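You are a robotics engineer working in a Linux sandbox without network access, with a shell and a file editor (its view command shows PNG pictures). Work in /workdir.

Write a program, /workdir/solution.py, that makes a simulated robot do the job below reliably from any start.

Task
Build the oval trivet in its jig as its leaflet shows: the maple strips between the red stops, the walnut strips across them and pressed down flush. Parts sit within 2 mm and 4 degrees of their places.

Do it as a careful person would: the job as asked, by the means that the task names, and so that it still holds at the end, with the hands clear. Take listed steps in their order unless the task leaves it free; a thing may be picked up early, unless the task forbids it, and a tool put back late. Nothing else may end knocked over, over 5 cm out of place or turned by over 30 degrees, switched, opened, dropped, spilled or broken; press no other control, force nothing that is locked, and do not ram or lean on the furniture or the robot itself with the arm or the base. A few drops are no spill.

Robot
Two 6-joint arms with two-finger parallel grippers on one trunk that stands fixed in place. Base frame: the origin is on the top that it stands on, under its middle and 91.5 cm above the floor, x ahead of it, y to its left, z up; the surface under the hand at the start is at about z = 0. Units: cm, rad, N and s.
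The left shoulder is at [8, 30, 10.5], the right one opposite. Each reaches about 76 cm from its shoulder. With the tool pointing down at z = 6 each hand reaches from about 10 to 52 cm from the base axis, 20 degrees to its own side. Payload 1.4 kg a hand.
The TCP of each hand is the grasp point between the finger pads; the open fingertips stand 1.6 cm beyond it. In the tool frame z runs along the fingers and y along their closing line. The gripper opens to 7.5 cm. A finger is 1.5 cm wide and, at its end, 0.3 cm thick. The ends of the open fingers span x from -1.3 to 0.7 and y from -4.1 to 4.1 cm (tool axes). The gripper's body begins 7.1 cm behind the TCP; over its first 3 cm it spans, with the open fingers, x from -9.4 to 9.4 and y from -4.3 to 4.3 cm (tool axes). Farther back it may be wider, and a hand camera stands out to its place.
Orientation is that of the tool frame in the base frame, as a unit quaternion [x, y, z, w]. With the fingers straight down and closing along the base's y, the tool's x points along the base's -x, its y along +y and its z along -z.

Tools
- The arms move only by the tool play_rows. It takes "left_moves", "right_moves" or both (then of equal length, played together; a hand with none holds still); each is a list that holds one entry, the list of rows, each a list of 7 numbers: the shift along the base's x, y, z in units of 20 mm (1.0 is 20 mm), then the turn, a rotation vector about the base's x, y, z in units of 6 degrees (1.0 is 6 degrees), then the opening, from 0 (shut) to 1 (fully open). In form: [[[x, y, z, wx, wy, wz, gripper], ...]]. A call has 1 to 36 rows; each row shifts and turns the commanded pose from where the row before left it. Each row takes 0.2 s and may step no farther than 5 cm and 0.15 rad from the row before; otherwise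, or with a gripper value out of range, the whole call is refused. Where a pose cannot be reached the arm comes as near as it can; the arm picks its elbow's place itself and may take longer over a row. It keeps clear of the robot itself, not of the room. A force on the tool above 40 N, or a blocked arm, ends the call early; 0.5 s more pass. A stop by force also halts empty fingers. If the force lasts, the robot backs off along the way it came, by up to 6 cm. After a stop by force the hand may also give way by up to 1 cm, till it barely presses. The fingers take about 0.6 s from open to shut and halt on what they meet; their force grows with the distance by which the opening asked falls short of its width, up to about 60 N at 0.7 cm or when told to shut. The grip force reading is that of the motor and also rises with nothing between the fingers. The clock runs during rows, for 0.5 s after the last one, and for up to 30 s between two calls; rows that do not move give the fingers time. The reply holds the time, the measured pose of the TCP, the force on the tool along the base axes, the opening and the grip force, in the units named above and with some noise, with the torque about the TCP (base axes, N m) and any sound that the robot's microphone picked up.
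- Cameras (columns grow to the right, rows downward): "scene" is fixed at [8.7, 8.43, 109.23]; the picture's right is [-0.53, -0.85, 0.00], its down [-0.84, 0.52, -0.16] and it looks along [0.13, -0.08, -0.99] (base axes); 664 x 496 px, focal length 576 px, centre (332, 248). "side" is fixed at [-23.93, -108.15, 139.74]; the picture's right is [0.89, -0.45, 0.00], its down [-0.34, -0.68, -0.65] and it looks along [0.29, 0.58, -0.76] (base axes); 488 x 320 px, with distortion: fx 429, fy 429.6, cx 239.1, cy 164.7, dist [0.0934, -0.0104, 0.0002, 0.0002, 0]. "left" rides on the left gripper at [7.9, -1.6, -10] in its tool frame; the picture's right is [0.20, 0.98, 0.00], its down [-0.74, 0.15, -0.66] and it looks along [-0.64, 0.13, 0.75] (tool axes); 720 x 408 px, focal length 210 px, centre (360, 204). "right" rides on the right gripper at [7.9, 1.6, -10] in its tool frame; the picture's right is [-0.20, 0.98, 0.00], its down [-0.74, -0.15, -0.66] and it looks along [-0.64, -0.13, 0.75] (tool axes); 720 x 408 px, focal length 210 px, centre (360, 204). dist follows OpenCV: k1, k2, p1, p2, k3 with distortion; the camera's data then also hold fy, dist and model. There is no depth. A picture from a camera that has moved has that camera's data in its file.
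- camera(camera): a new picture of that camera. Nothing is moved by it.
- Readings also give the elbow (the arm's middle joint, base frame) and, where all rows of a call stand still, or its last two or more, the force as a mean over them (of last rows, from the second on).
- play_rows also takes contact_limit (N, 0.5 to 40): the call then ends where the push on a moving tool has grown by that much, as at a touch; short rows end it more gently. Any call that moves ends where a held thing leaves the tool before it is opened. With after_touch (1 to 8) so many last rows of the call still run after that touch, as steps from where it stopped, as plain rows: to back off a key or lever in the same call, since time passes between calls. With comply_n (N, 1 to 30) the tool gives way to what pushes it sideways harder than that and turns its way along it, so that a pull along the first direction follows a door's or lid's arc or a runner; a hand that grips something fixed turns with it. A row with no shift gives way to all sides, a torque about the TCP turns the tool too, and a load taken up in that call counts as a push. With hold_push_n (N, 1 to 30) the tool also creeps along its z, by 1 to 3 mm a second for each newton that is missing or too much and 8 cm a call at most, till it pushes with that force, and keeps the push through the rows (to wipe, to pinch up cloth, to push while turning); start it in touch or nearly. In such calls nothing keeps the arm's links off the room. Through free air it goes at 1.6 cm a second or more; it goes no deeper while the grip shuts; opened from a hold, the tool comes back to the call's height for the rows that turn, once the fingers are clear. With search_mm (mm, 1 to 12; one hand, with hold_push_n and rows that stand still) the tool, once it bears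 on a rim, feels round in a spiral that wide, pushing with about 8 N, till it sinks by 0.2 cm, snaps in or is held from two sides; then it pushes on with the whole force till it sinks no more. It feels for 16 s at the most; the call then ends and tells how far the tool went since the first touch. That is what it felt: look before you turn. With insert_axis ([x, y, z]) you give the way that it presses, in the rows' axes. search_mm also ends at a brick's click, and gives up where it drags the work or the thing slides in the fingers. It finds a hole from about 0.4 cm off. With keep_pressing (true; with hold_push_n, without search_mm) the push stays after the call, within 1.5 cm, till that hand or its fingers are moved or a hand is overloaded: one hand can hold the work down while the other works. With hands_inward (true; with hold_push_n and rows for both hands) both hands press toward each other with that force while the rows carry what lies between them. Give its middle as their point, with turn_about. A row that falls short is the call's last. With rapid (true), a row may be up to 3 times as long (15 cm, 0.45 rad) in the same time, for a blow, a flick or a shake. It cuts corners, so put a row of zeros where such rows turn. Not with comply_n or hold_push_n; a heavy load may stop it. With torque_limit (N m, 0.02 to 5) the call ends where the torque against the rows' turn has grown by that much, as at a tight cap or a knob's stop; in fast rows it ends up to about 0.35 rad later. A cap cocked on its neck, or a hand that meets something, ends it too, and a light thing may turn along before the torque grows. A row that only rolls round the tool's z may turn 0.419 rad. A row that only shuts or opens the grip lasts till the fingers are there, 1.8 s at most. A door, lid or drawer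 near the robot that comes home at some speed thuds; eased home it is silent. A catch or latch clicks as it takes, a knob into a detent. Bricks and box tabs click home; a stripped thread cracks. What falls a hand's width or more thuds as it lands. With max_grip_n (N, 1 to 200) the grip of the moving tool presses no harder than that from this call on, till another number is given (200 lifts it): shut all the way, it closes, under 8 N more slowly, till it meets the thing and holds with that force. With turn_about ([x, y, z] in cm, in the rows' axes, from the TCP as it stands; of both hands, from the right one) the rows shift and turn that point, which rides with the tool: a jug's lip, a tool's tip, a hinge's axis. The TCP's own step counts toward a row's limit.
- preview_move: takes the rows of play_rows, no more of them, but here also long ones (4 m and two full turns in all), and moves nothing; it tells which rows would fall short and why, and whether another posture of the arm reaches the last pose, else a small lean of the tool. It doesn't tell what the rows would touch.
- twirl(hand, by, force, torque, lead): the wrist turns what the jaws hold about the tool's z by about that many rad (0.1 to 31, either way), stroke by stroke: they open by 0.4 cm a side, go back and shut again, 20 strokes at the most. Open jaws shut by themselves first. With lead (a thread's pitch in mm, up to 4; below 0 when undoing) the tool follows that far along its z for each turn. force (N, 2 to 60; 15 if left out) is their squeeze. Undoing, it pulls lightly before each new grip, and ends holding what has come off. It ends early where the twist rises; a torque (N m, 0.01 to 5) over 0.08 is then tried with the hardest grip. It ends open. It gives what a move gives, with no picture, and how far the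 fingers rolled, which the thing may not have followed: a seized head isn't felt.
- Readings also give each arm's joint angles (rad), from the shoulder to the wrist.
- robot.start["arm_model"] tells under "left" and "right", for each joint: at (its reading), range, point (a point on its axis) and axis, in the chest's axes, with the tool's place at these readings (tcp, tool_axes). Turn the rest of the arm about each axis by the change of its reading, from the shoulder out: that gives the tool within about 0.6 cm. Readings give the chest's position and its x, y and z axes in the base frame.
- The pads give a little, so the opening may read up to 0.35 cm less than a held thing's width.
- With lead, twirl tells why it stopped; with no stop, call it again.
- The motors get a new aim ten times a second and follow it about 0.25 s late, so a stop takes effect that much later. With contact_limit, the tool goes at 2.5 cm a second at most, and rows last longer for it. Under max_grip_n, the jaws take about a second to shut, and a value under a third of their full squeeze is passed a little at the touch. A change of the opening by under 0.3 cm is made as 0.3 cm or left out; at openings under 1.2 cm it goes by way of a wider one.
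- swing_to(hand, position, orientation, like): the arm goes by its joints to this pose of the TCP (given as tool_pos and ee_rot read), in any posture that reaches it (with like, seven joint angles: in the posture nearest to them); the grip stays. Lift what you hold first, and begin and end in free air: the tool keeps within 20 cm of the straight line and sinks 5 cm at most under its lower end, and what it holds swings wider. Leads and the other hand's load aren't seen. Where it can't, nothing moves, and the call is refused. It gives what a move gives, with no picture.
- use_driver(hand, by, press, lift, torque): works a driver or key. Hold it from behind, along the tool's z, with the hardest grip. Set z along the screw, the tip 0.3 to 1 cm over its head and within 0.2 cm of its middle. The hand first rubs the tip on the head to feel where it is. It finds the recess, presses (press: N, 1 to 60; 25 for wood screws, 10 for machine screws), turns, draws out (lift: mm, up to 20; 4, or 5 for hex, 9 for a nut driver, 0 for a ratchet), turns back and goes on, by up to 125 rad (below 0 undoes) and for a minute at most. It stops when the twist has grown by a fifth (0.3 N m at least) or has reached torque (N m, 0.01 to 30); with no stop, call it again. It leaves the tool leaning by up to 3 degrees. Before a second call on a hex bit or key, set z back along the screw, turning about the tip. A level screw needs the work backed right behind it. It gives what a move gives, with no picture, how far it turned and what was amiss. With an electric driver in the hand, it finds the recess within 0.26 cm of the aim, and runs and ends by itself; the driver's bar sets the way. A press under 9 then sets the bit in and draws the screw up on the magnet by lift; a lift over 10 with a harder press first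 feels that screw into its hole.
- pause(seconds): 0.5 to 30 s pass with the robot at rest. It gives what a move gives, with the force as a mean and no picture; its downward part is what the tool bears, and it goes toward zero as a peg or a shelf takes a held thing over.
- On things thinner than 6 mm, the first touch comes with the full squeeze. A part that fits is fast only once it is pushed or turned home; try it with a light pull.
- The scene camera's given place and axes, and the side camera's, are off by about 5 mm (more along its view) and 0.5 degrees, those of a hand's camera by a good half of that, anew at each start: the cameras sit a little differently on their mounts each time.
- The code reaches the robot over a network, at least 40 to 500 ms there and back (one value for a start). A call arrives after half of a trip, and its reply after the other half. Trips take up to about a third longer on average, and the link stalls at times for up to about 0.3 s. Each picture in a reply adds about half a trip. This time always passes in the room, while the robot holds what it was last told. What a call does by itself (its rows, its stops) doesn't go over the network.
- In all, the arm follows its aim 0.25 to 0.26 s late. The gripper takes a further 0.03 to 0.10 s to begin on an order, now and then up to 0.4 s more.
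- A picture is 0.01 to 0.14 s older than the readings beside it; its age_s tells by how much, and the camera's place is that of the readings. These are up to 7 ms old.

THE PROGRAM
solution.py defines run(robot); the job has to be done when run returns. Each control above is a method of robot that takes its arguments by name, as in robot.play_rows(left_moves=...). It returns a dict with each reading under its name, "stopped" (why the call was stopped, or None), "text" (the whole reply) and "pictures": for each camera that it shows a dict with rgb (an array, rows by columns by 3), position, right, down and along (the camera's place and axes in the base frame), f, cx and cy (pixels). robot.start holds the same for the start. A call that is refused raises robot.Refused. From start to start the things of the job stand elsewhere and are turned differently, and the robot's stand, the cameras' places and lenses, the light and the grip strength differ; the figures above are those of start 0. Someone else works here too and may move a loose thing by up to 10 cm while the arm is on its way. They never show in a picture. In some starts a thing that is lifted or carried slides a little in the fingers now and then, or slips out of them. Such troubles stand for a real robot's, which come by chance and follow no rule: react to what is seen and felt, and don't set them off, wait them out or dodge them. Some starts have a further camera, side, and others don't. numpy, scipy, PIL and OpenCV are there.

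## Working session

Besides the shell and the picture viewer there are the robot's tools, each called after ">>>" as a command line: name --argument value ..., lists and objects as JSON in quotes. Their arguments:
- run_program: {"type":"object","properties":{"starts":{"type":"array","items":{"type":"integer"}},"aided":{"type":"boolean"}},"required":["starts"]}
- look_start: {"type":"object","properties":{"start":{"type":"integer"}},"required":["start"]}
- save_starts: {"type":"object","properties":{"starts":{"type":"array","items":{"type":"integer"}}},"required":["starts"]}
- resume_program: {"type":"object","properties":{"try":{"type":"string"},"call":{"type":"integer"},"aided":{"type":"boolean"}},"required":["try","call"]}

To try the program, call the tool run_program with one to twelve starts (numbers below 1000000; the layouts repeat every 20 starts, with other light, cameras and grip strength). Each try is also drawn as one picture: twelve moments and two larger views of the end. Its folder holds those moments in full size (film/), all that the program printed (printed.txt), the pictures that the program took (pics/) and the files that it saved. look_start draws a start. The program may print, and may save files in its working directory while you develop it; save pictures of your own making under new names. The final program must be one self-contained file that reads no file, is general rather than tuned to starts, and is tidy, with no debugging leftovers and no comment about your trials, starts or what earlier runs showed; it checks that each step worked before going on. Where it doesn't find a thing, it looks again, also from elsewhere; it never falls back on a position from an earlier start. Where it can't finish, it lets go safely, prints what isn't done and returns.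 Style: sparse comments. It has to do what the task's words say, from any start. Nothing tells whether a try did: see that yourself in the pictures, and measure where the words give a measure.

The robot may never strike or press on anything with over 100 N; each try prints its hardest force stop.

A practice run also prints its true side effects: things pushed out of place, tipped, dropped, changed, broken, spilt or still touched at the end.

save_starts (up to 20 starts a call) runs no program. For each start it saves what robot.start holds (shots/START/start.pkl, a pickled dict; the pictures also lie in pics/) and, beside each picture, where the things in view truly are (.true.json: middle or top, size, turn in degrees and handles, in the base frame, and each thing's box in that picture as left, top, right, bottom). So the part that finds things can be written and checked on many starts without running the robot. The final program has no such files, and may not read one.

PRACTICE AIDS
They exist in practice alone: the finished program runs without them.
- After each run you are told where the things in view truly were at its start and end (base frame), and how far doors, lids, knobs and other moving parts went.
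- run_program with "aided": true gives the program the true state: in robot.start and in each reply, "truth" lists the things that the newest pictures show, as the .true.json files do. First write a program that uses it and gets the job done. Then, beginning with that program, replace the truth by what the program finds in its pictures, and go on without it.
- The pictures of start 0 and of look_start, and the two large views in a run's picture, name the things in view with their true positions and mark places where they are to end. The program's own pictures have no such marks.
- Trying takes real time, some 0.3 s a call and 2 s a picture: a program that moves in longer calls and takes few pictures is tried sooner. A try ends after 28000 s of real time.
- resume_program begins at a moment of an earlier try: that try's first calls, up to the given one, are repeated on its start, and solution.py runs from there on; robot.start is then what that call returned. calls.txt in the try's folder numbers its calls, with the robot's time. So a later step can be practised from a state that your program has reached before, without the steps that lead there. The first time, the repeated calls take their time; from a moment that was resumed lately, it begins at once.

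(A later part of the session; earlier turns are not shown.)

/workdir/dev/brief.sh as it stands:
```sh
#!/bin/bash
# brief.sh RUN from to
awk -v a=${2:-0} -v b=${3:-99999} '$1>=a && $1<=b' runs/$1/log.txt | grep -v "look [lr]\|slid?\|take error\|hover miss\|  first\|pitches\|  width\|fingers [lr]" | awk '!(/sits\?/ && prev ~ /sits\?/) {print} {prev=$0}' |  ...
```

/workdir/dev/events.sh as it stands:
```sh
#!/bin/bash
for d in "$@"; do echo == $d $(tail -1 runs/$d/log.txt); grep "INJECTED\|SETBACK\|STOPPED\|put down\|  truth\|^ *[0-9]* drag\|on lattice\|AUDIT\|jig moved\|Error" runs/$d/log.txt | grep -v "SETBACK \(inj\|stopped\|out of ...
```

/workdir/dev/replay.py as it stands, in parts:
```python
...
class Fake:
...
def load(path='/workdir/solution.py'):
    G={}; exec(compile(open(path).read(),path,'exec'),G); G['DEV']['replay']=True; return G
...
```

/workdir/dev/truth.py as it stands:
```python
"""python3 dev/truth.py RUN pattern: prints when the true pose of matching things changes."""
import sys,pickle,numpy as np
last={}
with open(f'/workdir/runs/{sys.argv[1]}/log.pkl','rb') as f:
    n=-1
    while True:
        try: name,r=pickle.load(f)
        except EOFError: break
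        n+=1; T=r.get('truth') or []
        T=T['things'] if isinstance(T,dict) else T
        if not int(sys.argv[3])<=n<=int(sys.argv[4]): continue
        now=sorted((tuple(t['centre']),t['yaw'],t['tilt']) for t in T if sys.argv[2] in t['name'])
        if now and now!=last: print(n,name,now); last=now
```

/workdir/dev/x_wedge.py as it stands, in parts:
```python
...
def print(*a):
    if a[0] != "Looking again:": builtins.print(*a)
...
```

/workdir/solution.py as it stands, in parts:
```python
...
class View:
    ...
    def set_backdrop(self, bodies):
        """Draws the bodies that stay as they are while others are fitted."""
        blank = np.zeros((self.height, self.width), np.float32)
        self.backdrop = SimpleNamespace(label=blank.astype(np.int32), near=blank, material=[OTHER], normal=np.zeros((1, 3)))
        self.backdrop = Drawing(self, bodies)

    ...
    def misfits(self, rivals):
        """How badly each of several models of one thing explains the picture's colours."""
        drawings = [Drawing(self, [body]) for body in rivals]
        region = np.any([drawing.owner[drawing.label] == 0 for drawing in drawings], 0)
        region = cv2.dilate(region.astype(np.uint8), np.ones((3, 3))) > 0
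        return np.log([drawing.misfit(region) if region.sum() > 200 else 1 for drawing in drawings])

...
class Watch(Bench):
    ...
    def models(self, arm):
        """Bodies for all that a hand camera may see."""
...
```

>>> run_program --starts '[200,201,202,203,204,205,206,207,208,209,210,211]' --aided true

```text
start 200: the simulator could not run this start; take another

start 201: the program ran to its end; ended at 878 s after 349 calls; force stops 0; side effects: none; picture: runs/026_start201/film.png
truly, at the start (base frame, cm): short notched maple strip middle [23.8, 21.0, 2.1], turned 0.0 degrees; medium notched maple strip middle [31.0, 29.8, 2.1], turned 0.0 degrees; long notched maple strip middle [31.0, 12.2, 2.1], turned 0.0 degrees; medium notched maple strip middle [32.0, 16.6, 2.1], turned 0.0 degrees; short notched maple strip middle [36.0, 25.4, 2.1], turned 0.0 degrees; short notched walnut strip middle [23.5, -31.0, 2.1], turned 0.0 degrees; medium notched walnut strip middle [29.0, -22.2, 2.1], turned 0.0 degrees; long notched walnut strip middle [31.1, -45.0, 0.6], turned 178.0 degrees; long notched walnut strip middle [32.5, -26.6, 2.1], turned 0.0 degrees; medium notched walnut strip middle [34.0, -35.4, 2.1], turned 0.0 degrees; short notched walnut strip middle [38.0, -31.0, 2.1], turned 0.0 degrees; trivet leaflet middle [58.1, -25.0, 13.3], turned -90.0 degrees; featherboard leaflet middle [58.1, 19.0, 13.3], turned -90.0 degrees; grey kit board middle [31.0, -5.0, 0.6], turned -90.0 degrees; trivet jig middle [27.5, -5.0, 2.2], turned -90.0 degrees; ear defenders middle [53.0, -56.6, 4.1], turned -90.0 degrees
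truly, at the end (base frame, cm): short notched maple strip middle [34.3, -5.0, 3.5], turned -90.0 degrees; medium notched maple strip middle [24.1, -5.0, 3.5], turned -90.0 degrees; long notched maple strip middle [27.5, -5.0, 3.5], turned -90.0 degrees; medium notched maple strip middle [30.9, -5.0, 3.5], turned -90.0 degrees; short notched maple strip middle [20.7, -5.0, 3.5], turned -90.0 degrees; short notched walnut strip middle [27.5, 3.5, 3.5], turned 0.0 degrees; medium notched walnut strip middle [27.5, 0.1, 3.5], turned 0.0 degrees; long notched walnut strip middle [27.5, -6.7, 3.5], turned 180.0 degrees; long notched walnut strip middle [27.5, -3.3, 3.5], turned 0.0 degrees; medium notched walnut strip middle [27.5, -10.1, 3.5], turned 0.0 degrees; short notched walnut strip middle [27.5, -13.5, 3.5], turned 0.0 degrees; trivet jig middle [27.5, -5.0, 2.2], turned -90.0 degrees; grey kit board middle [31.0, -5.0, 0.6], turned -90.0 degrees; trivet leaflet middle [58.1, -25.0, 13.3], turned -90.0 degrees; featherboard leaflet middle [58.1, 19.0, 13.3], turned -90.0 degrees; ear defenders middle [53.0, -56.6, 4.1], turned -90.0 degrees
Looking again: the strip was not found

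start 202: the simulator could not run this start; take another

start 203: the simulator could not run this start; take another

start 204: the simulator could not run this start; take another

start 205: the program ran to its end; ended at 761 s after 328 calls; force stops 0; side effects: none; picture: runs/026_start205/film.png
truly, at the start (base frame, cm): short notched maple strip middle [28.8, 31.0, 2.1], turned 0.0 degrees; medium notched maple strip middle [33.0, 41.2, 2.1], turned 7.0 degrees; long notched maple strip middle [36.0, 22.2, 2.1], turned 0.0 degrees; medium notched maple strip middle [37.0, 26.6, 2.1], turned 0.0 degrees; short notched maple strip middle [41.0, 35.4, 2.1], turned 0.0 degrees; short notched walnut strip middle [28.5, -21.0, 2.1], turned 0.0 degrees; medium notched walnut strip middle [34.0, -12.2, 2.1], turned 0.0 degrees; long notched walnut strip middle [36.0, -29.8, 2.1], turned 0.0 degrees; long notched walnut strip middle [35.7, -16.0, 2.1], turned 176.0 degrees; medium notched walnut strip middle [39.0, -25.4, 2.1], turned 0.0 degrees; short notched walnut strip middle [43.0, -21.0, 2.1], turned 0.0 degrees; featherboard leaflet middle [63.1, 29.0, 13.3], turned -90.0 degrees; ear defenders middle [58.0, -46.6, 4.1], turned -90.0 degrees; trivet leaflet middle [63.1, -15.0, 13.3], turned -90.0 degrees; grey kit board middle [36.0, 5.0, 0.6], turned -90.0 degrees; trivet jig middle [32.5, 5.0, 2.2], turned -90.0 degrees
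truly, at the end (base frame, cm): short notched maple strip middle [39.3, 5.0, 3.5], turned -90.0 degrees; medium notched maple strip middle [29.1, 5.0, 3.5], turned -90.0 degrees; long notched maple strip middle [32.5, 5.0, 3.5], turned -90.0 degrees; medium notched maple strip middle [35.9, 5.0, 3.5], turned -90.0 degrees; short notched maple strip middle [25.7, 5.0, 3.5], turned -90.0 degrees; short notched walnut strip middle [32.5, 13.5, 3.5], turned 0.0 degrees; medium notched walnut strip middle [32.5, 10.1, 3.5], turned 0.0 degrees; long notched walnut strip middle [32.5, 3.3, 3.5], turned 0.0 degrees; long notched walnut strip middle [32.5, 6.7, 3.5], turned -180.0 degrees; medium notched walnut strip middle [32.5, -0.1, 3.5], turned 0.0 degrees; short notched walnut strip middle [32.6, -3.5, 3.5], turned 0.0 degrees; trivet jig middle [32.5, 5.0, 2.2], turned -90.0 degrees; grey kit board middle [36.0, 5.0, 0.6], turned -90.0 degrees; steel bench weight middle [32.0, -59.1, 10.1], turned -90.0 degrees; dowel box lid middle [32.0, -59.1, 6.8], turned -96.0 degrees; ear defenders middle [58.0, -46.6, 4.1], turned -90.0 degrees
Looking again: stopped in row 14 (right hand): the held thing left the tool; the commanded pose is now the measured one

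start 206: the program ran to its end; ended at 706 s after 312 calls; force stops 0; side effects: none; picture: runs/026_start206/film.png
truly, at the start (base frame, cm): short notched maple strip middle [28.8, 26.0, 2.1], turned 0.0 degrees; medium notched maple strip middle [36.0, 34.8, 2.1], turned 0.0 degrees; long notched maple strip middle [36.0, 17.2, 2.1], turned 0.0 degrees; medium notched maple strip middle [37.0, 21.6, 2.1], turned 0.0 degrees; short notched maple strip middle [41.0, 30.4, 2.1], turned 0.0 degrees; short notched walnut strip middle [28.5, -26.0, 2.1], turned 0.0 degrees; medium notched walnut strip middle [34.0, -17.2, 2.1], turned 0.0 degrees; long notched walnut strip middle [34.8, -37.2, 2.1], turned -171.0 degrees; long notched walnut strip middle [37.5, -21.6, 2.1], turned 0.0 degrees; medium notched walnut strip middle [39.0, -30.4, 2.1], turned 0.0 degrees; short notched walnut strip middle [43.0, -26.0, 2.1], turned 0.0 degrees; featherboard leaflet middle [63.1, 24.0, 13.3], turned -90.0 degrees; trivet leaflet middle [63.1, -20.0, 13.3], turned -90.0 degrees; ear defenders middle [58.0, -51.6, 4.1], turned -90.0 degrees; grey kit board middle [36.0, 0.0, 0.6], turned -90.0 degrees; trivet jig middle [32.5, 0.0, 2.2], turned -90.0 degrees
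truly, at the end (base frame, cm): short notched maple strip middle [39.3, 0.0, 3.5], turned -90.0 degrees; medium notched maple strip middle [29.1, 0.0, 3.5], turned -90.0 degrees; long notched maple strip middle [32.5, 0.0, 3.5], turned -90.0 degrees; medium notched maple strip middle [35.9, 0.0, 3.5], turned -90.0 degrees; short notched maple strip middle [25.7, 0.0, 3.5], turned -90.0 degrees; short notched walnut strip middle [32.5, 8.5, 3.5], turned 0.0 degrees; medium notched walnut strip middle [32.5, 5.1, 3.5], turned 0.0 degrees; long notched walnut strip middle [32.5, -1.7, 3.5], turned -180.0 degrees; long notched walnut strip middle [32.5, 1.7, 3.5], turned 0.0 degrees; medium notched walnut strip middle [32.5, -5.1, 3.5], turned 0.0 degrees; short notched walnut strip middle [32.5, -8.5, 3.5], turned 0.0 degrees; trivet jig middle [32.5, 0.0, 2.2], turned -90.0 degrees; grey kit board middle [36.0, 0.0, 0.6], turned -90.0 degrees; featherboard leaflet middle [63.1, 24.0, 13.3], turned -90.0 degrees; trivet leaflet middle [63.1, -20.0, 13.3], turned -90.0 degrees; ear defenders middle [58.0, -51.6, 4.1], turned -90.0 degrees

start 207: the program ran to its end; ended at 655 s after 294 calls; force stops 0; side effects: none; picture: runs/026_start207/film.png
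truly, at the start (base frame, cm): short notched maple strip middle [23.8, 21.0, 2.1], turned 0.0 degrees; medium notched maple strip middle [32.3, 31.1, 2.1], turned 12.0 degrees; long notched maple strip middle [31.0, 12.2, 2.1], turned 0.0 degrees; medium notched maple strip middle [32.0, 16.6, 2.1], turned 0.0 degrees; short notched maple strip middle [36.0, 25.4, 2.1], turned 0.0 degrees; short notched walnut strip middle [23.5, -31.0, 2.1], turned 0.0 degrees; medium notched walnut strip middle [29.0, -22.2, 2.1], turned 0.0 degrees; long notched walnut strip middle [31.0, -39.8, 2.1], turned 0.0 degrees; long notched walnut strip middle [32.5, -26.6, 2.1], turned 0.0 degrees; medium notched walnut strip middle [34.0, -35.4, 2.1], turned 0.0 degrees; short notched walnut strip middle [38.0, -31.0, 2.1], turned 0.0 degrees; trivet leaflet middle [58.4, -25.4, 13.3], turned -90.0 degrees; featherboard leaflet middle [58.1, 19.0, 13.3], turned -90.0 degrees; grey kit board middle [31.0, -5.0, 0.6], turned -90.0 degrees; trivet jig middle [27.5, -5.0, 2.2], turned -90.0 degrees; ear defenders middle [53.0, -56.6, 4.1], turned -90.0 degrees
truly, at the end (base frame, cm): short notched maple strip middle [34.3, -5.0, 3.5], turned -90.0 degrees; medium notched maple strip middle [24.1, -5.0, 3.5], turned -90.0 degrees; long notched maple strip middle [27.5, -5.0, 3.5], turned -90.0 degrees; medium notched maple strip middle [30.9, -5.0, 3.5], turned -90.0 degrees; short notched maple strip middle [20.7, -5.0, 3.5], turned -90.0 degrees; short notched walnut strip middle [27.5, 3.5, 3.5], turned 0.0 degrees; medium notched walnut strip middle [27.5, 0.1, 3.5], turned 0.0 degrees; long notched walnut strip middle [27.5, -6.7, 3.5], turned 0.0 degrees; long notched walnut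 strip middle [27.5, -3.3, 3.5], turned 0.0 degrees; medium notched walnut strip middle [27.5, -10.1, 3.5], turned 0.0 degrees; short notched walnut strip middle [27.5, -13.5, 3.5], turned 0.0 degrees; trivet jig middle [27.5, -5.0, 2.2], turned -90.0 degrees; grey kit board middle [31.0, -5.0, 0.6], turned -90.0 degrees; trivet leaflet middle [58.4, -25.4, 13.3], turned -90.0 degrees; featherboard leaflet middle [58.1, 19.0, 13.3], turned -90.0 degrees; ear defenders middle [53.0, -56.6, 4.1], turned -90.0 degrees

start 208: the program ran to its end; ended at 679 s after 286 calls; force stops 0; side effects: none; picture: runs/026_start208/film.png
truly, at the start (base frame, cm): short notched maple strip middle [23.8, 21.0, 2.1], turned 0.0 degrees; medium notched maple strip middle [31.0, 29.8, 2.1], turned 0.0 degrees; long notched maple strip middle [31.0, 12.2, 2.1], turned 0.0 degrees; medium notched maple strip middle [32.0, 16.6, 2.1], turned 0.0 degrees; short notched maple strip middle [36.0, 25.4, 2.1], turned 0.0 degrees; short notched walnut strip middle [23.5, -31.0, 2.1], turned 0.0 degrees; medium notched walnut strip middle [29.0, -22.2, 2.1], turned 0.0 degrees; long notched walnut strip middle [29.6, -42.0, 2.1], turned -167.0 degrees; long notched walnut strip middle [32.5, -26.6, 2.1], turned 0.0 degrees; medium notched walnut strip middle [34.0, -35.4, 2.1], turned 0.0 degrees; short notched walnut strip middle [38.0, -31.0, 2.1], turned 0.0 degrees; trivet leaflet middle [58.1, -25.0, 13.3], turned -90.0 degrees; featherboard leaflet middle [58.1, 19.0, 13.3], turned -90.0 degrees; grey kit board middle [31.0, -5.0, 0.6], turned -90.0 degrees; trivet jig middle [27.5, -5.0, 2.2], turned -90.0 degrees; ear defenders middle [53.0, -56.6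, 4.1], turned -90.0 degrees
truly, at the end (base frame, cm): short notched maple strip middle [34.3, -5.0, 3.5], turned -90.0 degrees; medium notched maple strip middle [24.1, -5.0, 3.5], turned -90.0 degrees; long notched maple strip middle [27.5, -5.0, 3.5], turned -90.0 degrees; medium notched maple strip middle [30.9, -5.0, 3.5], turned -90.0 degrees; short notched maple strip middle [20.7, -5.0, 3.5], turned -90.0 degrees; short notched walnut strip middle [27.4, 3.5, 3.5], turned 0.0 degrees; medium notched walnut strip middle [27.5, 0.1, 3.5], turned 0.0 degrees; long notched walnut strip middle [27.5, -6.7, 3.5], turned 180.0 degrees; long notched walnut strip middle [27.5, -3.3, 3.5], turned 0.0 degrees; medium notched walnut strip middle [27.5, -10.1, 3.5], turned 0.0 degrees; short notched walnut strip middle [27.5, -13.5, 3.5], turned 0.0 degrees; trivet jig middle [27.5, -5.0, 2.2], turned -90.0 degrees; grey kit board middle [31.0, -5.0, 0.6], turned -90.0 degrees; trivet leaflet middle [58.1, -25.0, 13.3], turned -90.0 degrees; featherboard leaflet middle [58.1, 19.0, 13.3], turned -90.0 degrees; ear defenders middle [53.0, -56.6, 4.1], turned -90.0 degrees
Looking again: the strip is not where it was seen

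start 209: the program ran to its end; ended at 871 s after 374 calls; force stops 0; side effects: none; picture: runs/026_start209/film.png
truly, at the start (base frame, cm): short notched maple strip middle [23.8, 21.0, 2.1], turned 0.0 degrees; medium notched maple strip middle [31.0, 29.8, 2.1], turned 0.0 degrees; long notched maple strip middle [31.0, 12.2, 2.1], turned 0.0 degrees; medium notched maple strip middle [33.1, 16.7, 2.1], turned -9.0 degrees; short notched maple strip middle [36.0, 25.4, 2.1], turned 0.0 degrees; short notched walnut strip middle [23.5, -31.0, 2.1], turned 0.0 degrees; medium notched walnut strip middle [29.0, -22.2, 2.1], turned 0.0 degrees; long notched walnut strip middle [31.0, -39.8, 2.1], turned 0.0 degrees; long notched walnut strip middle [32.5, -26.6, 2.1], turned 0.0 degrees; medium notched walnut strip middle [34.0, -35.4, 2.1], turned 0.0 degrees; short notched walnut strip middle [38.0, -31.0, 2.1], turned 0.0 degrees; trivet leaflet middle [58.1, -26.8, 13.3], turned -89.0 degrees; featherboard leaflet middle [58.1, 19.0, 13.3], turned -90.0 degrees; grey kit board middle [31.0, -5.0, 0.6], turned -90.0 degrees; trivet jig middle [27.5, -5.0, 2.2], turned -90.0 degrees; ear defenders middle [53.0, -56.6, 4.1], turned -90.0 degrees
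truly, at the end (base frame, cm): short notched maple strip middle [34.3, -5.0, 3.5], turned -90.0 degrees; medium notched maple strip middle [24.1, -5.0, 3.5], turned -90.0 degrees; long notched maple strip middle [27.5, -5.0, 3.5], turned -90.0 degrees; medium notched maple strip middle [30.9, -5.0, 3.5], turned -90.0 degrees; short notched maple strip middle [20.7, -5.0, 3.5], turned -90.0 degrees; short notched walnut strip middle [27.5, 3.5, 3.5], turned 0.0 degrees; medium notched walnut strip middle [27.5, 0.1, 3.5], turned 0.0 degrees; long notched walnut strip middle [27.5, -6.7, 3.5], turned 0.0 degrees; long notched walnut strip middle [27.5, -3.3, 3.5], turned 0.0 degrees; medium notched walnut strip middle [27.5, -10.1, 3.5], turned 0.0 degrees; short notched walnut strip middle [27.5, -13.5, 3.5], turned 0.0 degrees; trivet jig middle [27.5, -5.0, 2.2], turned -90.0 degrees; trivet leaflet middle [58.1, -26.8, 13.3], turned -89.0 degrees; grey kit board middle [31.0, -5.0, 0.6], turned -90.0 degrees; featherboard leaflet middle [58.1, 19.0, 13.3], turned -90.0 degrees; ear defenders middle [53.0, -56.6, 4.1], turned -90.0 degrees
Looking again: the strip won't go in

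start 210: the program ran to its end; ended at 720 s after 294 calls; force stops 0; side effects: none; picture: runs/026_start210/film.png
truly, at the start (base frame, cm): short notched maple strip middle [23.8, 16.0, 2.1], turned 0.0 degrees; medium notched maple strip middle [31.0, 24.8, 2.1], turned 0.0 degrees; long notched maple strip middle [31.0, 7.2, 2.1], turned 0.0 degrees; medium notched maple strip middle [32.0, 11.6, 2.1], turned 0.0 degrees; short notched maple strip middle [36.0, 20.4, 2.1], turned 0.0 degrees; short notched walnut strip middle [23.5, -36.0, 2.1], turned 0.0 degrees; medium notched walnut strip middle [29.0, -27.2, 2.1], turned 0.0 degrees; long notched walnut strip middle [31.0, -44.8, 2.1], turned 0.0 degrees; long notched walnut strip middle [32.5, -31.6, 2.1], turned 0.0 degrees; medium notched walnut strip middle [34.0, -40.4, 2.1], turned 0.0 degrees; short notched walnut strip middle [38.0, -36.0, 2.1], turned 0.0 degrees; trivet leaflet middle [57.8, -31.7, 13.3], turned -90.0 degrees; featherboard leaflet middle [58.1, 14.0, 13.3], turned -90.0 degrees; grey kit board middle [31.0, -10.0, 0.6], turned -90.0 degrees; trivet jig middle [27.5, -10.0, 2.2], turned -90.0 degrees; ear defenders middle [53.0, -61.6, 4.1], turned -90.0 degrees
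truly, at the end (base frame, cm): short notched maple strip middle [34.3, -10.0, 3.5], turned -90.0 degrees; medium notched maple strip middle [24.1, -10.0, 3.5], turned -90.0 degrees; long notched maple strip middle [27.5, -10.0, 3.5], turned -90.0 degrees; medium notched maple strip middle [30.9, -10.0, 3.5], turned -90.0 degrees; short notched maple strip middle [20.7, -10.0, 3.5], turned -90.0 degrees; short notched walnut strip middle [27.5, -1.5, 3.5], turned 0.0 degrees; medium notched walnut strip middle [27.5, -4.9, 3.5], turned 0.0 degrees; long notched walnut strip middle [27.5, -11.7, 3.5], turned 0.0 degrees; long notched walnut strip middle [27.5, -8.3, 3.5], turned 0.0 degrees; medium notched walnut strip middle [27.5, -15.1, 3.5], turned 0.0 degrees; short notched walnut strip middle [27.5, -18.5, 3.5], turned 0.0 degrees; trivet jig middle [27.5, -10.0, 2.2], turned -90.0 degrees; grey kit board middle [31.0, -10.0, 0.6], turned -90.0 degrees; trivet leaflet middle [57.8, -31.7, 13.3], turned -90.0 degrees; featherboard leaflet middle [58.1, 14.0, 13.3], turned -90.0 degrees; ear defenders middle [53.0, -61.6, 4.1], turned -90.0 degrees

start 211: the program ran to its end; ended at 633 s after 276 calls; force stops 0; side effects: none; picture: runs/026_start211/film.png
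truly, at the start (base frame, cm): short notched maple strip middle [23.8, 21.0, 2.1], turned 0.0 degrees; medium notched maple strip middle [31.0, 29.8, 2.1], turned 0.0 degrees; long notched maple strip middle [31.0, 12.2, 2.1], turned 0.0 degrees; medium notched maple strip middle [32.0, 16.6, 2.1], turned 0.0 degrees; short notched maple strip middle [36.0, 25.4, 2.1], turned 0.0 degrees; short notched walnut strip middle [23.5, -31.0, 2.1], turned 0.0 degrees; medium notched walnut strip middle [29.0, -22.2, 2.1], turned 0.0 degrees; long notched walnut strip middle [31.5, -44.4, 1.9], turned -29.0 degrees; long notched walnut strip middle [32.5, -26.6, 2.1], turned 0.0 degrees; medium notched walnut strip middle [34.0, -35.4, 2.1], turned 0.0 degrees; short notched walnut strip middle [38.0, -31.0, 2.1], turned 0.0 degrees; trivet leaflet middle [58.4, -27.0, 13.3], turned -91.0 degrees; featherboard leaflet middle [58.1, 19.0, 13.3], turned -90.0 degrees; grey kit board middle [31.0, -5.0, 0.6], turned -90.0 degrees; trivet jig middle [27.5, -5.0, 2.2], turned -90.0 degrees; ear defenders middle [53.0, -56.6, 4.1], turned -90.0 degrees
truly, at the end (base frame, cm): short notched maple strip middle [34.3, -5.0, 3.5], turned -90.0 degrees; medium notched maple strip middle [24.1, -5.0, 3.5], turned -90.0 degrees; long notched maple strip middle [27.5, -5.0, 3.5], turned -90.0 degrees; medium notched maple strip middle [30.9, -5.0, 3.5], turned -90.0 degrees; short notched maple strip middle [20.7, -5.0, 3.5], turned -90.0 degrees; short notched walnut strip middle [27.5, 3.5, 3.5], turned 0.0 degrees; medium notched walnut strip middle [27.5, 0.1, 3.5], turned 0.0 degrees; long notched walnut strip middle [27.5, -6.7, 3.5], turned 0.0 degrees; long notched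 walnut strip middle [27.5, -3.3, 3.5], turned 0.0 degrees; medium notched walnut strip middle [27.5, -10.1, 3.5], turned 0.0 degrees; short notched walnut strip middle [27.5, -13.5, 3.5], turned -1.0 degrees; trivet jig middle [27.5, -5.0, 2.2], turned -90.0 degrees; trivet leaflet middle [58.4, -27.0, 13.3], turned -91.0 degrees; grey kit board middle [31.0, -5.0, 0.6], turned -90.0 degrees; featherboard leaflet middle [58.1, 19.0, 13.3], turned -90.0 degrees; ear defenders middle [53.0, -56.6, 4.1], turned -90.0 degrees
```

```bash
cd /workdir; ls runs | grep 026; ls runs/026_start200 runs/026_start202 2>&1 | head; free -g | head -2; nproc; dev/events.sh $(ls runs | grep 026_)
```

```text
026_start200
026_start201
026_start202
026_start203
026_start204
026_start205
026_start206
026_start207
026_start208
026_start209
026_start210
026_start211
runs/026_start200:
log.pkl
log.txt
ov
pics
printed.txt
solution.py

runs/026_start202:
log.pkl
               total        used        free      shared  buff/cache   available
Mem:               3           0           2           0           0           3
2
== 026_start200 149 sits? [-0.01 0.08 0.02 -0.17 0.07] 0.79 TRUE [-0.1 0. 0. ] yaw 0.0 tilt 0
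== 026_start201 349 cpu 171
100 SETBACK the strip was not found
191 put down at [41.3 -7.5  2.1] 90
== 026_start202 146 width 1.12 lag [0.06 -0.04 0.09 | 0.4 0.0 -0.0]
 98 SETBACK the strip has moved
== 026_start203 144 down [ 0.05 0. -0.03 0.5 0.48] lag [0.03 0.02 -0.13 | -0.0 -0.1 0.1] [0.1 0. 0.7] TRUE [0. 0. 0.6] yaw 0.0 tilt 1
== 026_start204 133 fingers right [np.float64(0.9), np.float64(0.9), np.float64(0.89), np.float64(0.89), np.float64(0.9), np.float64(0.9), np.float64(0.89)] [0.14 -0.12 -0.02 | 0.0 -0.0 -0.0] True
== 026_start205 328 cpu 120
209 STOPPED right stopped in row 14 (right hand): the held thing left the tool
== 026_start206 312 cpu 123
== 026_start207 294 cpu 116
== 026_start208 286 cpu 112
 74 SETBACK the strip is not where it was seen
== 026_start209 374 cpu 126
 64 SETBACK the strip won't go in
 68 put down at [29.8 11.5  2.1] 0
== 026_start210 294 cpu 125
== 026_start211 276 cpu 118
```

```bash
cd /workdir && n=$(grep "won't go in" runs/026_start209/log.txt | awk '{print $1}' | head -1); dev/brief.sh 026_start209 $((n-55)) $((n+45))
```

```text
  9 survey kit [27.73 -4.51] 0 21.2:[ 3.5 34.8  2.1]@0 23.8:[ 3.5 17.3  2.1]@0 21.2:[ 5.6 21.6  2.1]@-9 14.2:[ 8.3 30.5  2.1]@0 14.2:[-3.7 26.   2.1]@0 20.0:[  5.  -21.5   2.1]@0
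  9 STEP (4, 23.8, 0)
 14   rolls 1 0:0.82/288/z2.1=0.00 2:0.62/239/z2.1=-0.44 1:0.24/280/z1.8=-0.91 3:0.24/298/z1.8=-1.06
 14   sits? [ 17.27   8.41 -15.39  -1.4   -1.4 ] 0.82 TRUE [ 3.5 17.2 -1.4] yaw 0.0 tilt 0
 14 take left [-0.33 0.00 -0.42 | 0.0 -20.0 0.0] [1. 1.]
 27   down [ 0.46  0.05 -0.09 -0.1   0.62] lag [-0.06 0.45 -0.03 | 1.3 0.5 0.2] [ 0.1 -0.6  3.5] TRUE [-0.  -3.9  0.4] yaw -90.0 tilt 2
 29   down [ 0.42  0.03  0.11 -0.15  0.66] lag [-0.15 0.72 -0.28 | 2.1 0.5 -0.1] [-0.2  1.9  4.5] TRUE [ 0.1 -3.8  0.4] yaw -90.0 tilt 2
 31   down [ 0.32  0.12  0.15 -0.18  0.69] lag [-0.15 0.77 -0.31 | 2.5 0.6 0.0] [-1.   2.   4.8] TRUE [ 0.1 -3.7  0.4] yaw -90.0 tilt 2
 33   down [ 0.29 -0.04  0.13 -0.17  0.67] lag [-0.19 0.78 -0.31 | 2.4 0.6 -0.3] [-1.4  1.8  4.3] TRUE [ 0.1 -3.7  0.4] yaw -90.0 tilt 2
 35   down [ 0.3  -0.01  0.02 -0.17  0.66] lag [-0.22 0.75 -0.29 | 2.2 0.6 -0.5] [-0.3  1.9  5.6] TRUE [-0.  -3.7  0.3] yaw -90.0 tilt 2
 42   down [0.18 0.08 0.13 0.29 0.64] lag [-0.09 0.19 -0.24 | 0.5 0.3 -0.2] [-0.2  0.2  1.2] TRUE [ 0.1 -3.6  0.5] yaw -90.0 tilt 1
 44   down [0.06 0.11 0.08 0.01 0.47] lag [-0.16 0.26 -0.17 | 0.9 0.8 0.1] [-2.   2.2  1.1] TRUE [ 0.1 -3.5  0.4] yaw -90.0 tilt 2
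 46   down [ 0.29 -0.04  0.01 -0.03  0.54] lag [-0.18 0.49 -0.35 | 1.1 0.9 -0.1] [-1.6  1.   2.6] TRUE [-0.  -3.7  0.4] yaw -90.0 tilt 2
 48   down [-0.04  0.03 -0.03 -0.08  0.62] lag [-0.17 0.44 -0.32 | 1.2 0.9 -0.2] [ 0.7 -1.   7.4] TRUE [-0.  -3.4  0.3] yaw -90.0 tilt 2
 50   down [-0.02 -0.12  0.04 -0.03  0.6 ] lag [-0.15 0.41 -0.36 | 1.0 0.8 -0.3] [-1.5  2.1  2.4] TRUE [ 0.  -3.5  0.4] yaw -90.0 tilt 2
 55   down [ 0.27 -0.02  0.14  0.27  0.62] lag [-0.12 0.21 -0.26 | 0.4 0.1 -0.4] [-0.6 -0.4  1.8] TRUE [ 0.1 -3.7  0.5] yaw -90.0 tilt 1
 57   down [ 0.19 -0.03  0.07  0.02  0.58] lag [-0.10 0.41 -0.21 | 0.9 0.2 -0.6] [-0.5  0.8  1.4] TRUE [-0.  -3.7  0.4] yaw -90.0 tilt 2
 59   down [-0.11  0.34  0.09  0.01  0.62] lag [-0.26 0.36 -0.35 | 1.0 0.7 -0.1] [-1.6  2.1  2.7] TRUE [ 0.2 -3.4  0.4] yaw -91.0 tilt 2
 61   down [-0.06 -0.2  -0.01  0.01  0.61] lag [-0.11 0.30 -0.32 | 1.0 0.4 -0.4] [-0.5  1.8  2.2] TRUE [-0.1 -3.4  0.3] yaw -90.0 tilt 2
 63   down [ 0.1  -0.02 -0.07  0.03  0.62] lag [-0.23 0.34 -0.39 | 0.8 0.3 -0.5] [-1.7  1.9  2. ] TRUE [ 0.  -3.6  0.4] yaw -90.0 tilt 2
 64 SETBACK the strip won't go in
 68 put down at [29.8 11.5  2.1] 0
 85 survey kit [27.74 -4.47] 0 21.2:[ 3.2 34.7  2.1]@0 23.8:[ 5.5 16.   2.1]@0 21.2:[ 5.6 21.6  2.1]@-9 14.2:[ 8.2 30.5  2.1]@0 14.2:[-3.8 25.9  2.1]@0 20.0:[  5.1 -21.5   2.1]@0
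 85 STEP (4, 23.8, 0)
 88   rolls 1 0:0.85/288/z2.1=0.00 2:0.67/244/z2.1=-0.38 1:0.30/269/z1.8=-0.89 3:0.20/300/z1.8=-1.08
 88   sits? [ 15.97   6.3  -17.5   -1.4   -1.4 ] 0.85 TRUE [ 5.6 15.9 -1.4] yaw 0.0 tilt 0
 88 take left [-0.33 0.00 -0.42 | 0.0 -20.0 0.0] [1.  0.9]
 99   down [ 0.06 -0.05  0.04  0.05  0.37] lag [0.02 0.07 -0.07 | -0.1 0.3 -0.0] [ 1.4 -1.3  5.2] TRUE [ 0.  -0.1  0.2] yaw -90.0 tilt 1
101   down [ 0.02 -0.03 -0.02 -0.05  0.08] lag [-0.09 0.02 -0.14 | 0.7 0.3 -0.5] [-0.8  1.1  1.8] TRUE [0. 0. 0.] yaw -90.0 tilt 0
104 STEP (4, 23.8, 0)
106   rolls 1 0:0.93/320/z3.5=0.00 0:0.91/323/z3.5=-0.05 2:0.71/281/z3.5=-0.69 3:0.34/308/z3.2=-0.98 0:0.30/327/z4.2=-1.32 1:0.24/325/z3.2=-1.38
106   sits? [ 0.    0.05 -0.01  0.04 -0.08] 0.94 TRUE [ 0. -0.  0.] yaw -90.0 tilt 0
106 STEP (4, 21.2, 1)
108   rolls 1 0:0.76/274/z2.1=0.00 2:0.60/236/z2.1=-0.35 1:0.30/271/z1.8=-0.71 3:0.18/310/z1.8=-0.97
108   sits? [ 21.76 -12.64   8.28  -1.4   -1.4 ] 0.76 TRUE [-3.4  0.  -0. ] yaw -90.0 tilt 0
108 take left [-0.33 0.00 -0.42 | 0.0 -20.0 0.0] [1. 1.]
```

```bash
cd /workdir && awk '$1>=9 && $1<=27' runs/026_start209/log.txt | cut -c1-210; python3 dev/truth.py 026_start209 "long notched maple" 9 28; ls runs/026_start209/ov | head -20
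```

```text
  9 survey kit [27.73 -4.51] 0 21.2:[ 3.5 34.8  2.1]@0 23.8:[ 3.5 17.3  2.1]@0 21.2:[ 5.6 21.6  2.1]@-9 14.2:[ 8.3 30.5  2.1]@0 14.2:[-3.7 26.   2.1]@0 20.0:[  5.  -21.5   2.1]@0 20.0:[  3.5 -34.7   2.1]@0 17.2
  9 STEP (4, 23.8, 0)
 12 fingers left [np.float64(0.63), np.float64(0.63), np.float64(0.63), np.float64(0.62), np.float64(0.63), np.float64(0.63), np.float64(0.62)] [-0.02 0.17 -0.37 | -0.0 -0.0 0.0] True
 12     look l [-0.79 -0.51 0.46 | -4.4 0.5 4.4] sd 2.38 23:0.73/215 21:0.91/227 board:0.69/210 jig:0.77/314 fingers:0.75/115
 14     look l [0.30 0.02 0.24 | -0.3 -0.2 0.1] sd 0.54 0.77 chi1 21:0.88/151 23:0.82/288 21:0.77/192 14:0.78/195 board:0.76/242 jig:0.65/381 fingers:0.88/115
 14   rolls 1 0:0.82/288/z2.1=0.00 2:0.62/239/z2.1=-0.44 1:0.24/280/z1.8=-0.91 3:0.24/298/z1.8=-1.06
 14   pitches [0.12 0.18 0.   0.71 0.87]
 14   sits? [ 17.27   8.41 -15.39  -1.4   -1.4 ] 0.82 TRUE [ 3.5 17.2 -1.4] yaw 0.0 tilt 0
 14 take left [-0.33 0.00 -0.42 | 0.0 -20.0 0.0] [1. 1.]
 16     look l [0.18 0.24 0.18 | -0.6 -0.0 0.2] sd 0.58 0.79 chi2 21:0.81/272 23:0.80/160 21:0.84/288 14:0.86/181 14:0.89/272 board:0.86/86 jig:0.62/391 fingers:0.78/122
 16   take error 2.2 [0.26 0.76 0.08 | 0.6 0.3 0.6] 0.8
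 18     look l [-0.01 -0.01 0.01 | -0.0 0.0 0.0] sd 0.17 0.77 chi0 21:0.81/257 23:0.67/242 21:0.84/287 14:0.87/179 14:0.88/268 board:0.90/86 jig:0.61/399 fingers:0.77/122
 18   take error 2.2 [0.15 0.05 0.04 | 0.4 0.2 0.4] 0.67
 20     look l [-0.02 0.02 0.02 | 0.0 0.0 -0.0] sd 0.20 0.72 chi0 21:0.75/246 23:0.58/268 21:0.81/281 14:0.79/184 14:0.87/277 board:0.91/71 jig:0.56/379 fingers:0.66/122
 20   take error 0 [0.17 0.04 0.12 | 0.1 0.1 0.3] 0.58
 21   width 1.1 lag [0.02 0.00 0.11 | -0.3 -0.1 0.2]
 23     look l [0.14 0.23 -0.24 | 0.2 0.2 0.2] sd 0.50 0.76 chi1 H23:0.57/215 board:0.69/238 jig:0.81/210 fingers:0.43/119 hold [-0.02 0.01 -0.02 | 0.1 0.0 0.2]
 23   slid? 0.58 0.3 -0.35 [0.93 -0.06 0.62 | 0.6 5.6 1.3]
 25     look l [0.02 0.06 0.02 | 0.1 -0.1 -0.0] sd 0.27 0.66 chi0 H23:0.51/215 board:0.58/240 jig:0.72/254 fingers:0.42/119 hold [0.00 -0.00 -0.01 | 0.0 -0.0 0.0]
 25   slid? 0.53 0.33 -0.22 [1.00 -0.02 0.31 | 0.4 0.1 0.2]
 25   hover miss [ 0.02  0.1  -0.11  0.14  0.01] TRUE [-0.1 -3.4  0.1] yaw -90.0 tilt 1
 27     look l [-0.09 -0.03 0.01 | -0.0 0.0 -0.2] sd 0.20 0.8 chi1 H23:0.49/205 board:0.62/184 jig:0.92/270 fingers:0.39/117 hold [0.02 -0.00 -0.01 | 0.0 -0.2 -0.1]
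 27   slid? 0.48 0.33 -0.18 [0.81 -0.00 0.12 | 0.1 0.4 0.1]
 27   down [ 0.46  0.05 -0.09 -0.1   0.62] lag [-0.06 0.45 -0.03 | 1.3 0.5 0.2] [ 0.1 -0.6  3.5] TRUE [-0.  -3.9  0.4] yaw -90.0 tilt 2
9 camera [((31.0, 12.2, 2.1), 0.0, 0)]
15 play_rows [((34.0, 11.6, 2.1), 0.0, 0)]
22 play_rows [((28.0, -7.9, 7.8), -90.0, 1)]
24 play_rows [((27.5, -8.4, 4.6), -90.0, 1)]
25 camera [((27.4, -8.4, 4.6), -90.0, 1)]
26 play_rows [((27.5, -8.9, 3.9), -90.0, 2)]
28 play_rows [((27.6, -8.8, 3.9), -90.0, 2)]
009_plan.png
012_left.jpg
014_left.jpg
014_x.jpg
016_left.jpg
018_left.jpg
020_left.jpg
023_left.jpg
025_left.jpg
027_left.jpg
029_left.jpg
031_left.jpg
033_left.jpg
035_left.jpg
038_left.jpg
040_left.jpg
042_left.jpg
044_left.jpg
046_left.jpg
048_left.jpg
```

```bash
cd /workdir && cat dev/replay.py; cat dev/t_looks.py; ls dev; du -sh runs; df -h /workdir | tail -1
```

```text
"""python3 dev/replay.py RUN_DIR [upto] [own]: runs solution.py (or the run's own copy) against recorded replies."""
import sys,os,pickle,cv2,numpy as np
def replies(d):
    with open(d+'/log.pkl','rb') as f:
        while True:
            try: name,r=pickle.load(f)
            except EOFError: return
            for p in r['pictures'].values(): p['rgb']=cv2.imdecode(p['rgb'],1)
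            yield name,r
class Done(BaseException): pass
class Fake:
    class Refused(Exception): pass
    def __init__(s,d,G,upto=10**9): s.it=replies(d); s.G=G; s.start=next(s.it)[1]; s.upto=upto
    def __getattr__(s,name):
        def call(**kw):
            s.G['DEV']['n']+=1
            n,r=next(s.it,(None,None))
            if n!=name or s.G['DEV']['n']>s.upto: print('end of replay',s.G['DEV']['n'],n,name); raise Done
            if r.get('truth'): s.G['DEV']['truth']=r['truth']
            return r
        return call
def load(path='/workdir/solution.py'):
    G={}; exec(compile(open(path).read(),path,'exec'),G); G['DEV']['replay']=True; return G
if __name__=='__main__':
    d=os.path.abspath(sys.argv[1]); G=load(d+'/solution.py' if 'own' in sys.argv else '/workdir/solution.py')
    os.makedirs('/workdir/view/rp',exist_ok=True); os.chdir('/workdir/view/rp'); os.system('rm -rf ov')
    try: G['run'](Fake(d,G,int(sys.argv[2]) if len(sys.argv)>2 else 10**9))
    except Done: pass
import glob,re,sys,numpy as np
rows=[]
for f in sorted(sum((glob.glob(f'runs/{p}*/log.txt') for p in sys.argv[1:]),[])):
    for l in open(f):
        m=re.search(r'(\d+) +look (.) \[(.*?)\|(.*?)\] sd ([\d.]+)((?: [\d.]+(?= ))*)',l)
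        if m and m.group(6):
            d=np.array(m.group(3).split(),float); r=np.array(m.group(4).split(),float); q=np.array(m.group(6).split(),float)
            j=re.search(r'jig:([\d.]+)/(\d+)',l)
            rows.append((np.linalg.norm(d),np.linalg.norm(r),float(m.group(5)),q.max(),len(q),float(j.group(1)) if j else 1,int(j.group(2)) if j else 0,f.split('/')[1]+' '+l.strip()[:190]))
A=np.array([r[:7] for r in rows]); print(len(A))
P=[0,0.1,1,5,50,95,99,99.9,100]
for n,x in (('shift',A[:,0]),('turn',A[:,1]),('shift/sd',A[:,0]/A[:,2]),('quality',A[:,3]),('jig match (n>500)',A[A[:,6]>500,5])): print(n,np.percentile(x,P).round(2))
print('tries',np.bincount(A[:,4].astype(int)))
for i in np.argsort(-A[:,0]/A[:,2])[:6]: print(rows[i][7])
print()
for i in np.argsort(A[:,3])[:6]: print(rows[i][7])
brief.sh
calls.py
col.py
core0.py
evalset.py
events.sh
fing.py
fing2.py
geo.py
geo2.py
mkinsp.py
mkset.py
replay.py
sol7.py
sub.py
t_down.py
t_end.py
t_fing.py
t_fing2.py
t_geo.py
t_held.py
t_insp.py
t_jig.py
t_looks.py
t_meet.py
t_park.py
t_reach.py
t_scene.py
t_self.py
t_self2.py
t_slide.py
truth.py
x_dither.py
x_drop.py
x_jig.py
x_preview.py
x_roll.py
x_two.py
x_wedge.py
11G	runs
/dev/vda        252G   13G   69G  16% /
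```

```bash
cd /workdir && python3 view/ov.py runs/026_start209 16 18 >/dev/null 2>&1; cat view/ov.py
```

```text
import sys,glob; sys.path.insert(0,'/workdir')
from view.mont import mont
import cv2
d=sys.argv[1]; d=glob.glob(f'/workdir/runs/{int(d):03d}_*')[0] if d.isdigit() else d
ims=[]
for n in sys.argv[2:]:
    f=sorted(glob.glob(f'{d}/ov/{int(n):03d}_*'))[0]; im=cv2.imread(f); ims.append(im[:, 130:950] if f.endswith('jpg') else im)
mont(ims,'/workdir/view/r.png',2,1,1)
```

View /workdir/view/r.png

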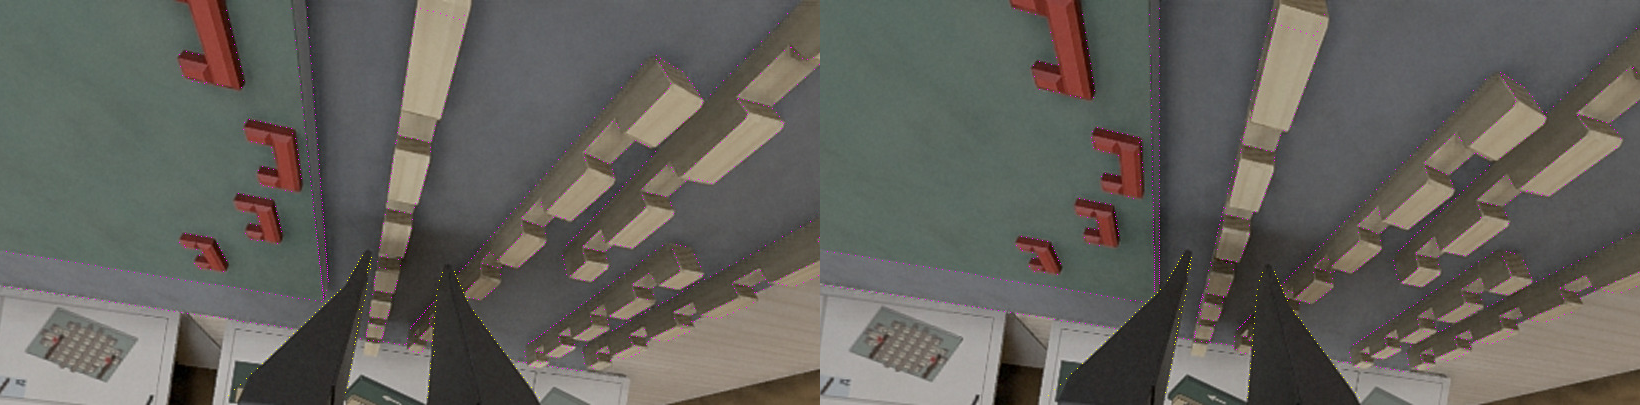

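```bash
cd /workdir && cat > dev/t_pitch.py <<'EOF'
import sys,os,numpy as np
sys.path.insert(0,'/workdir')
from dev.replay import load,Fake,Done
for d in sys.argv[1:]:
    d=os.path.abspath(d); G=load(d+'/solution.py'); G['DEV']['draw']=False; G['note']=lambda *a:None; G['dev_plan']=lambda *a:None
    look=G['Watch'].look
    def new(self,arm,look=look,G=G):
        view=look(self,arm); f=sys._getframe(1)
        if f.f_code.co_name=='take':
            strip=f.f_locals['strip']
            view.set_backdrop([b for k,b in self.models(arm).items() if k is not strip])
            tries=[G['Body'](strip.shape,strip.T@G['pose']((3.4*k,0,0))) for k in range(-2,3)]
            m=view.misfits(tries); m=m-m[2]
            print(os.path.basename(d),G['DEV']['n'],strip.wood,strip.length,strip.roll,f.f_locals['height'],f.f_locals['attempt'],round(strip.match,2),'|',*m.round(2),flush=True)
        return view
    G['Watch'].look=new
    try: G['run'](Fake(d,G))
    except Done: pass
EOF
(python3 dev/t_pitch.py runs/026_start209 runs/026_start201 runs/026_start205 runs/026_start206 > /tmp/p1.txt 2>&1 &
python3 dev/t_pitch.py runs/026_start207 runs/026_start208 runs/026_start210 runs/026_start211 > /tmp/p2.txt 2>&1; wait); head -12 /tmp/p1.txt; wc -l /tmp/p?.txt
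```

```text
Still running in the background as job /tmp/bash_jobs.1000/cb4465a8104b (pid 16249).
```

```bash
cd /workdir; cat /tmp/bash_jobs.1000/cb4465a8104b/rc 2>&1; ps aux | grep t_pitch | grep -v grep | wc -l; head -12 /tmp/p1.txt; wc -l /tmp/p?.txt
```

```text
0
0
026_start209 16 4 23.8 0.0 2.2 0 0.8 | 0.04 0.03 0.0 -0.38 0.44
026_start209 18 4 23.8 0.0 2.2 1 0.67 | 0.03 0.03 0.0 -0.4 0.38
026_start209 20 4 23.8 0.0 0 0 0.58 | 0.01 0.02 0.0 -0.77 0.15
Looking again: the strip won't go in
026_start209 90 4 23.8 0.0 2.2 0 0.82 | 0.11 0.07 0.0 0.35 0.88
026_start209 92 4 23.8 0.0 0 0 0.72 | 0.04 0.03 0.0 0.55 0.74
026_start209 110 4 21.2 0.0 2.2 0 0.81 | 0.06 0.05 0.0 0.61 0.77
026_start209 112 4 21.2 0.0 0 0 0.79 | 0.01 0.03 0.0 0.61 0.62
026_start209 114 4 21.2 0.0 0 1 0.79 | 0.02 0.02 0.0 0.62 0.61
026_start209 138 4 21.2 0.0 2.2 0 0.71 | 0.15 0.1 0.0 0.57 0.83
026_start209 140 4 21.2 0.0 0 0 0.64 | 0.06 0.05 0.0 0.57 0.65
026_start209 160 4 14.2 0.0 2.2 0 0.77 | 0.63 0.64 0.0 0.9 0.85
  114 /tmp/p1.txt
   95 /tmp/p2.txt
  209 total
```

```bash
cd /workdir && python3 - <<'EOF'
import numpy as np
rows=[]
for l in open('/tmp/p1.txt').readlines()+open('/tmp/p2.txt').readlines():
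    if '|' not in l: continue
    a,b=l.split('|'); m=np.array(b.split(),float); rows.append((np.delete(m,2).min(),l.strip()))
rows.sort()
for r in rows[:22]: print(r[1])
print(np.percentile([r[0] for r in rows],[5,25,50,75]))
EOF
```

```text
026_start209 20 4 23.8 0.0 0 0 0.58 | 0.01 0.02 0.0 -0.77 0.15
026_start209 18 4 23.8 0.0 2.2 1 0.67 | 0.03 0.03 0.0 -0.4 0.38
026_start209 16 4 23.8 0.0 2.2 0 0.8 | 0.04 0.03 0.0 -0.38 0.44
026_start210 40 4 21.2 0.0 0 0 0.69 | -0.03 -0.0 0.0 0.57 0.6
026_start207 42 4 21.2 0.0 0 1 0.67 | -0.01 0.02 0.0 0.66 0.66
026_start206 40 4 21.2 0.0 0 0 0.79 | -0.0 0.02 0.0 0.49 0.59
026_start211 40 4 21.2 0.0 0 0 0.74 | 0.0 0.01 0.0 0.57 0.56
026_start208 42 4 21.2 0.0 0 0 0.69 | 0.01 0.02 0.0 0.55 0.61
026_start209 112 4 21.2 0.0 0 0 0.79 | 0.01 0.03 0.0 0.61 0.62
026_start210 38 4 21.2 0.0 2.2 0 0.8 | 0.02 0.01 0.0 0.53 0.69
026_start210 62 4 21.2 0.0 0 0 0.68 | 0.02 0.01 0.0 0.45 0.54
026_start201 38 4 21.2 0.0 0 0 0.76 | 0.03 0.02 0.0 0.45 0.58
026_start205 38 4 21.2 0.0 0 0 0.67 | 0.05 0.02 0.0 0.55 0.63
026_start209 114 4 21.2 0.0 0 1 0.79 | 0.02 0.02 0.0 0.62 0.61
026_start205 64 4 21.2 0.0 0 0 0.76 | 0.03 0.03 0.0 0.54 0.6
026_start207 40 4 21.2 0.0 0 0 0.69 | 0.03 0.03 0.0 0.68 0.69
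026_start209 92 4 23.8 0.0 0 0 0.72 | 0.04 0.03 0.0 0.55 0.74
026_start201 62 4 21.2 0.0 0 0 0.74 | 0.04 0.05 0.0 0.46 0.56
026_start210 18 4 23.8 0.0 0 0 0.69 | 0.06 0.04 0.0 0.41 0.7
026_start210 60 4 21.2 0.0 2.2 0 0.75 | 0.06 0.04 0.0 0.47 0.71
026_start211 20 4 23.8 0.0 0 1 0.76 | 0.08 0.04 0.0 0.62 0.7
026_start211 38 4 21.2 0.0 2.2 0 0.74 | 0.06 0.04 0.0 0.59 0.78
[0.012 0.1   0.78  1.1  ]
```

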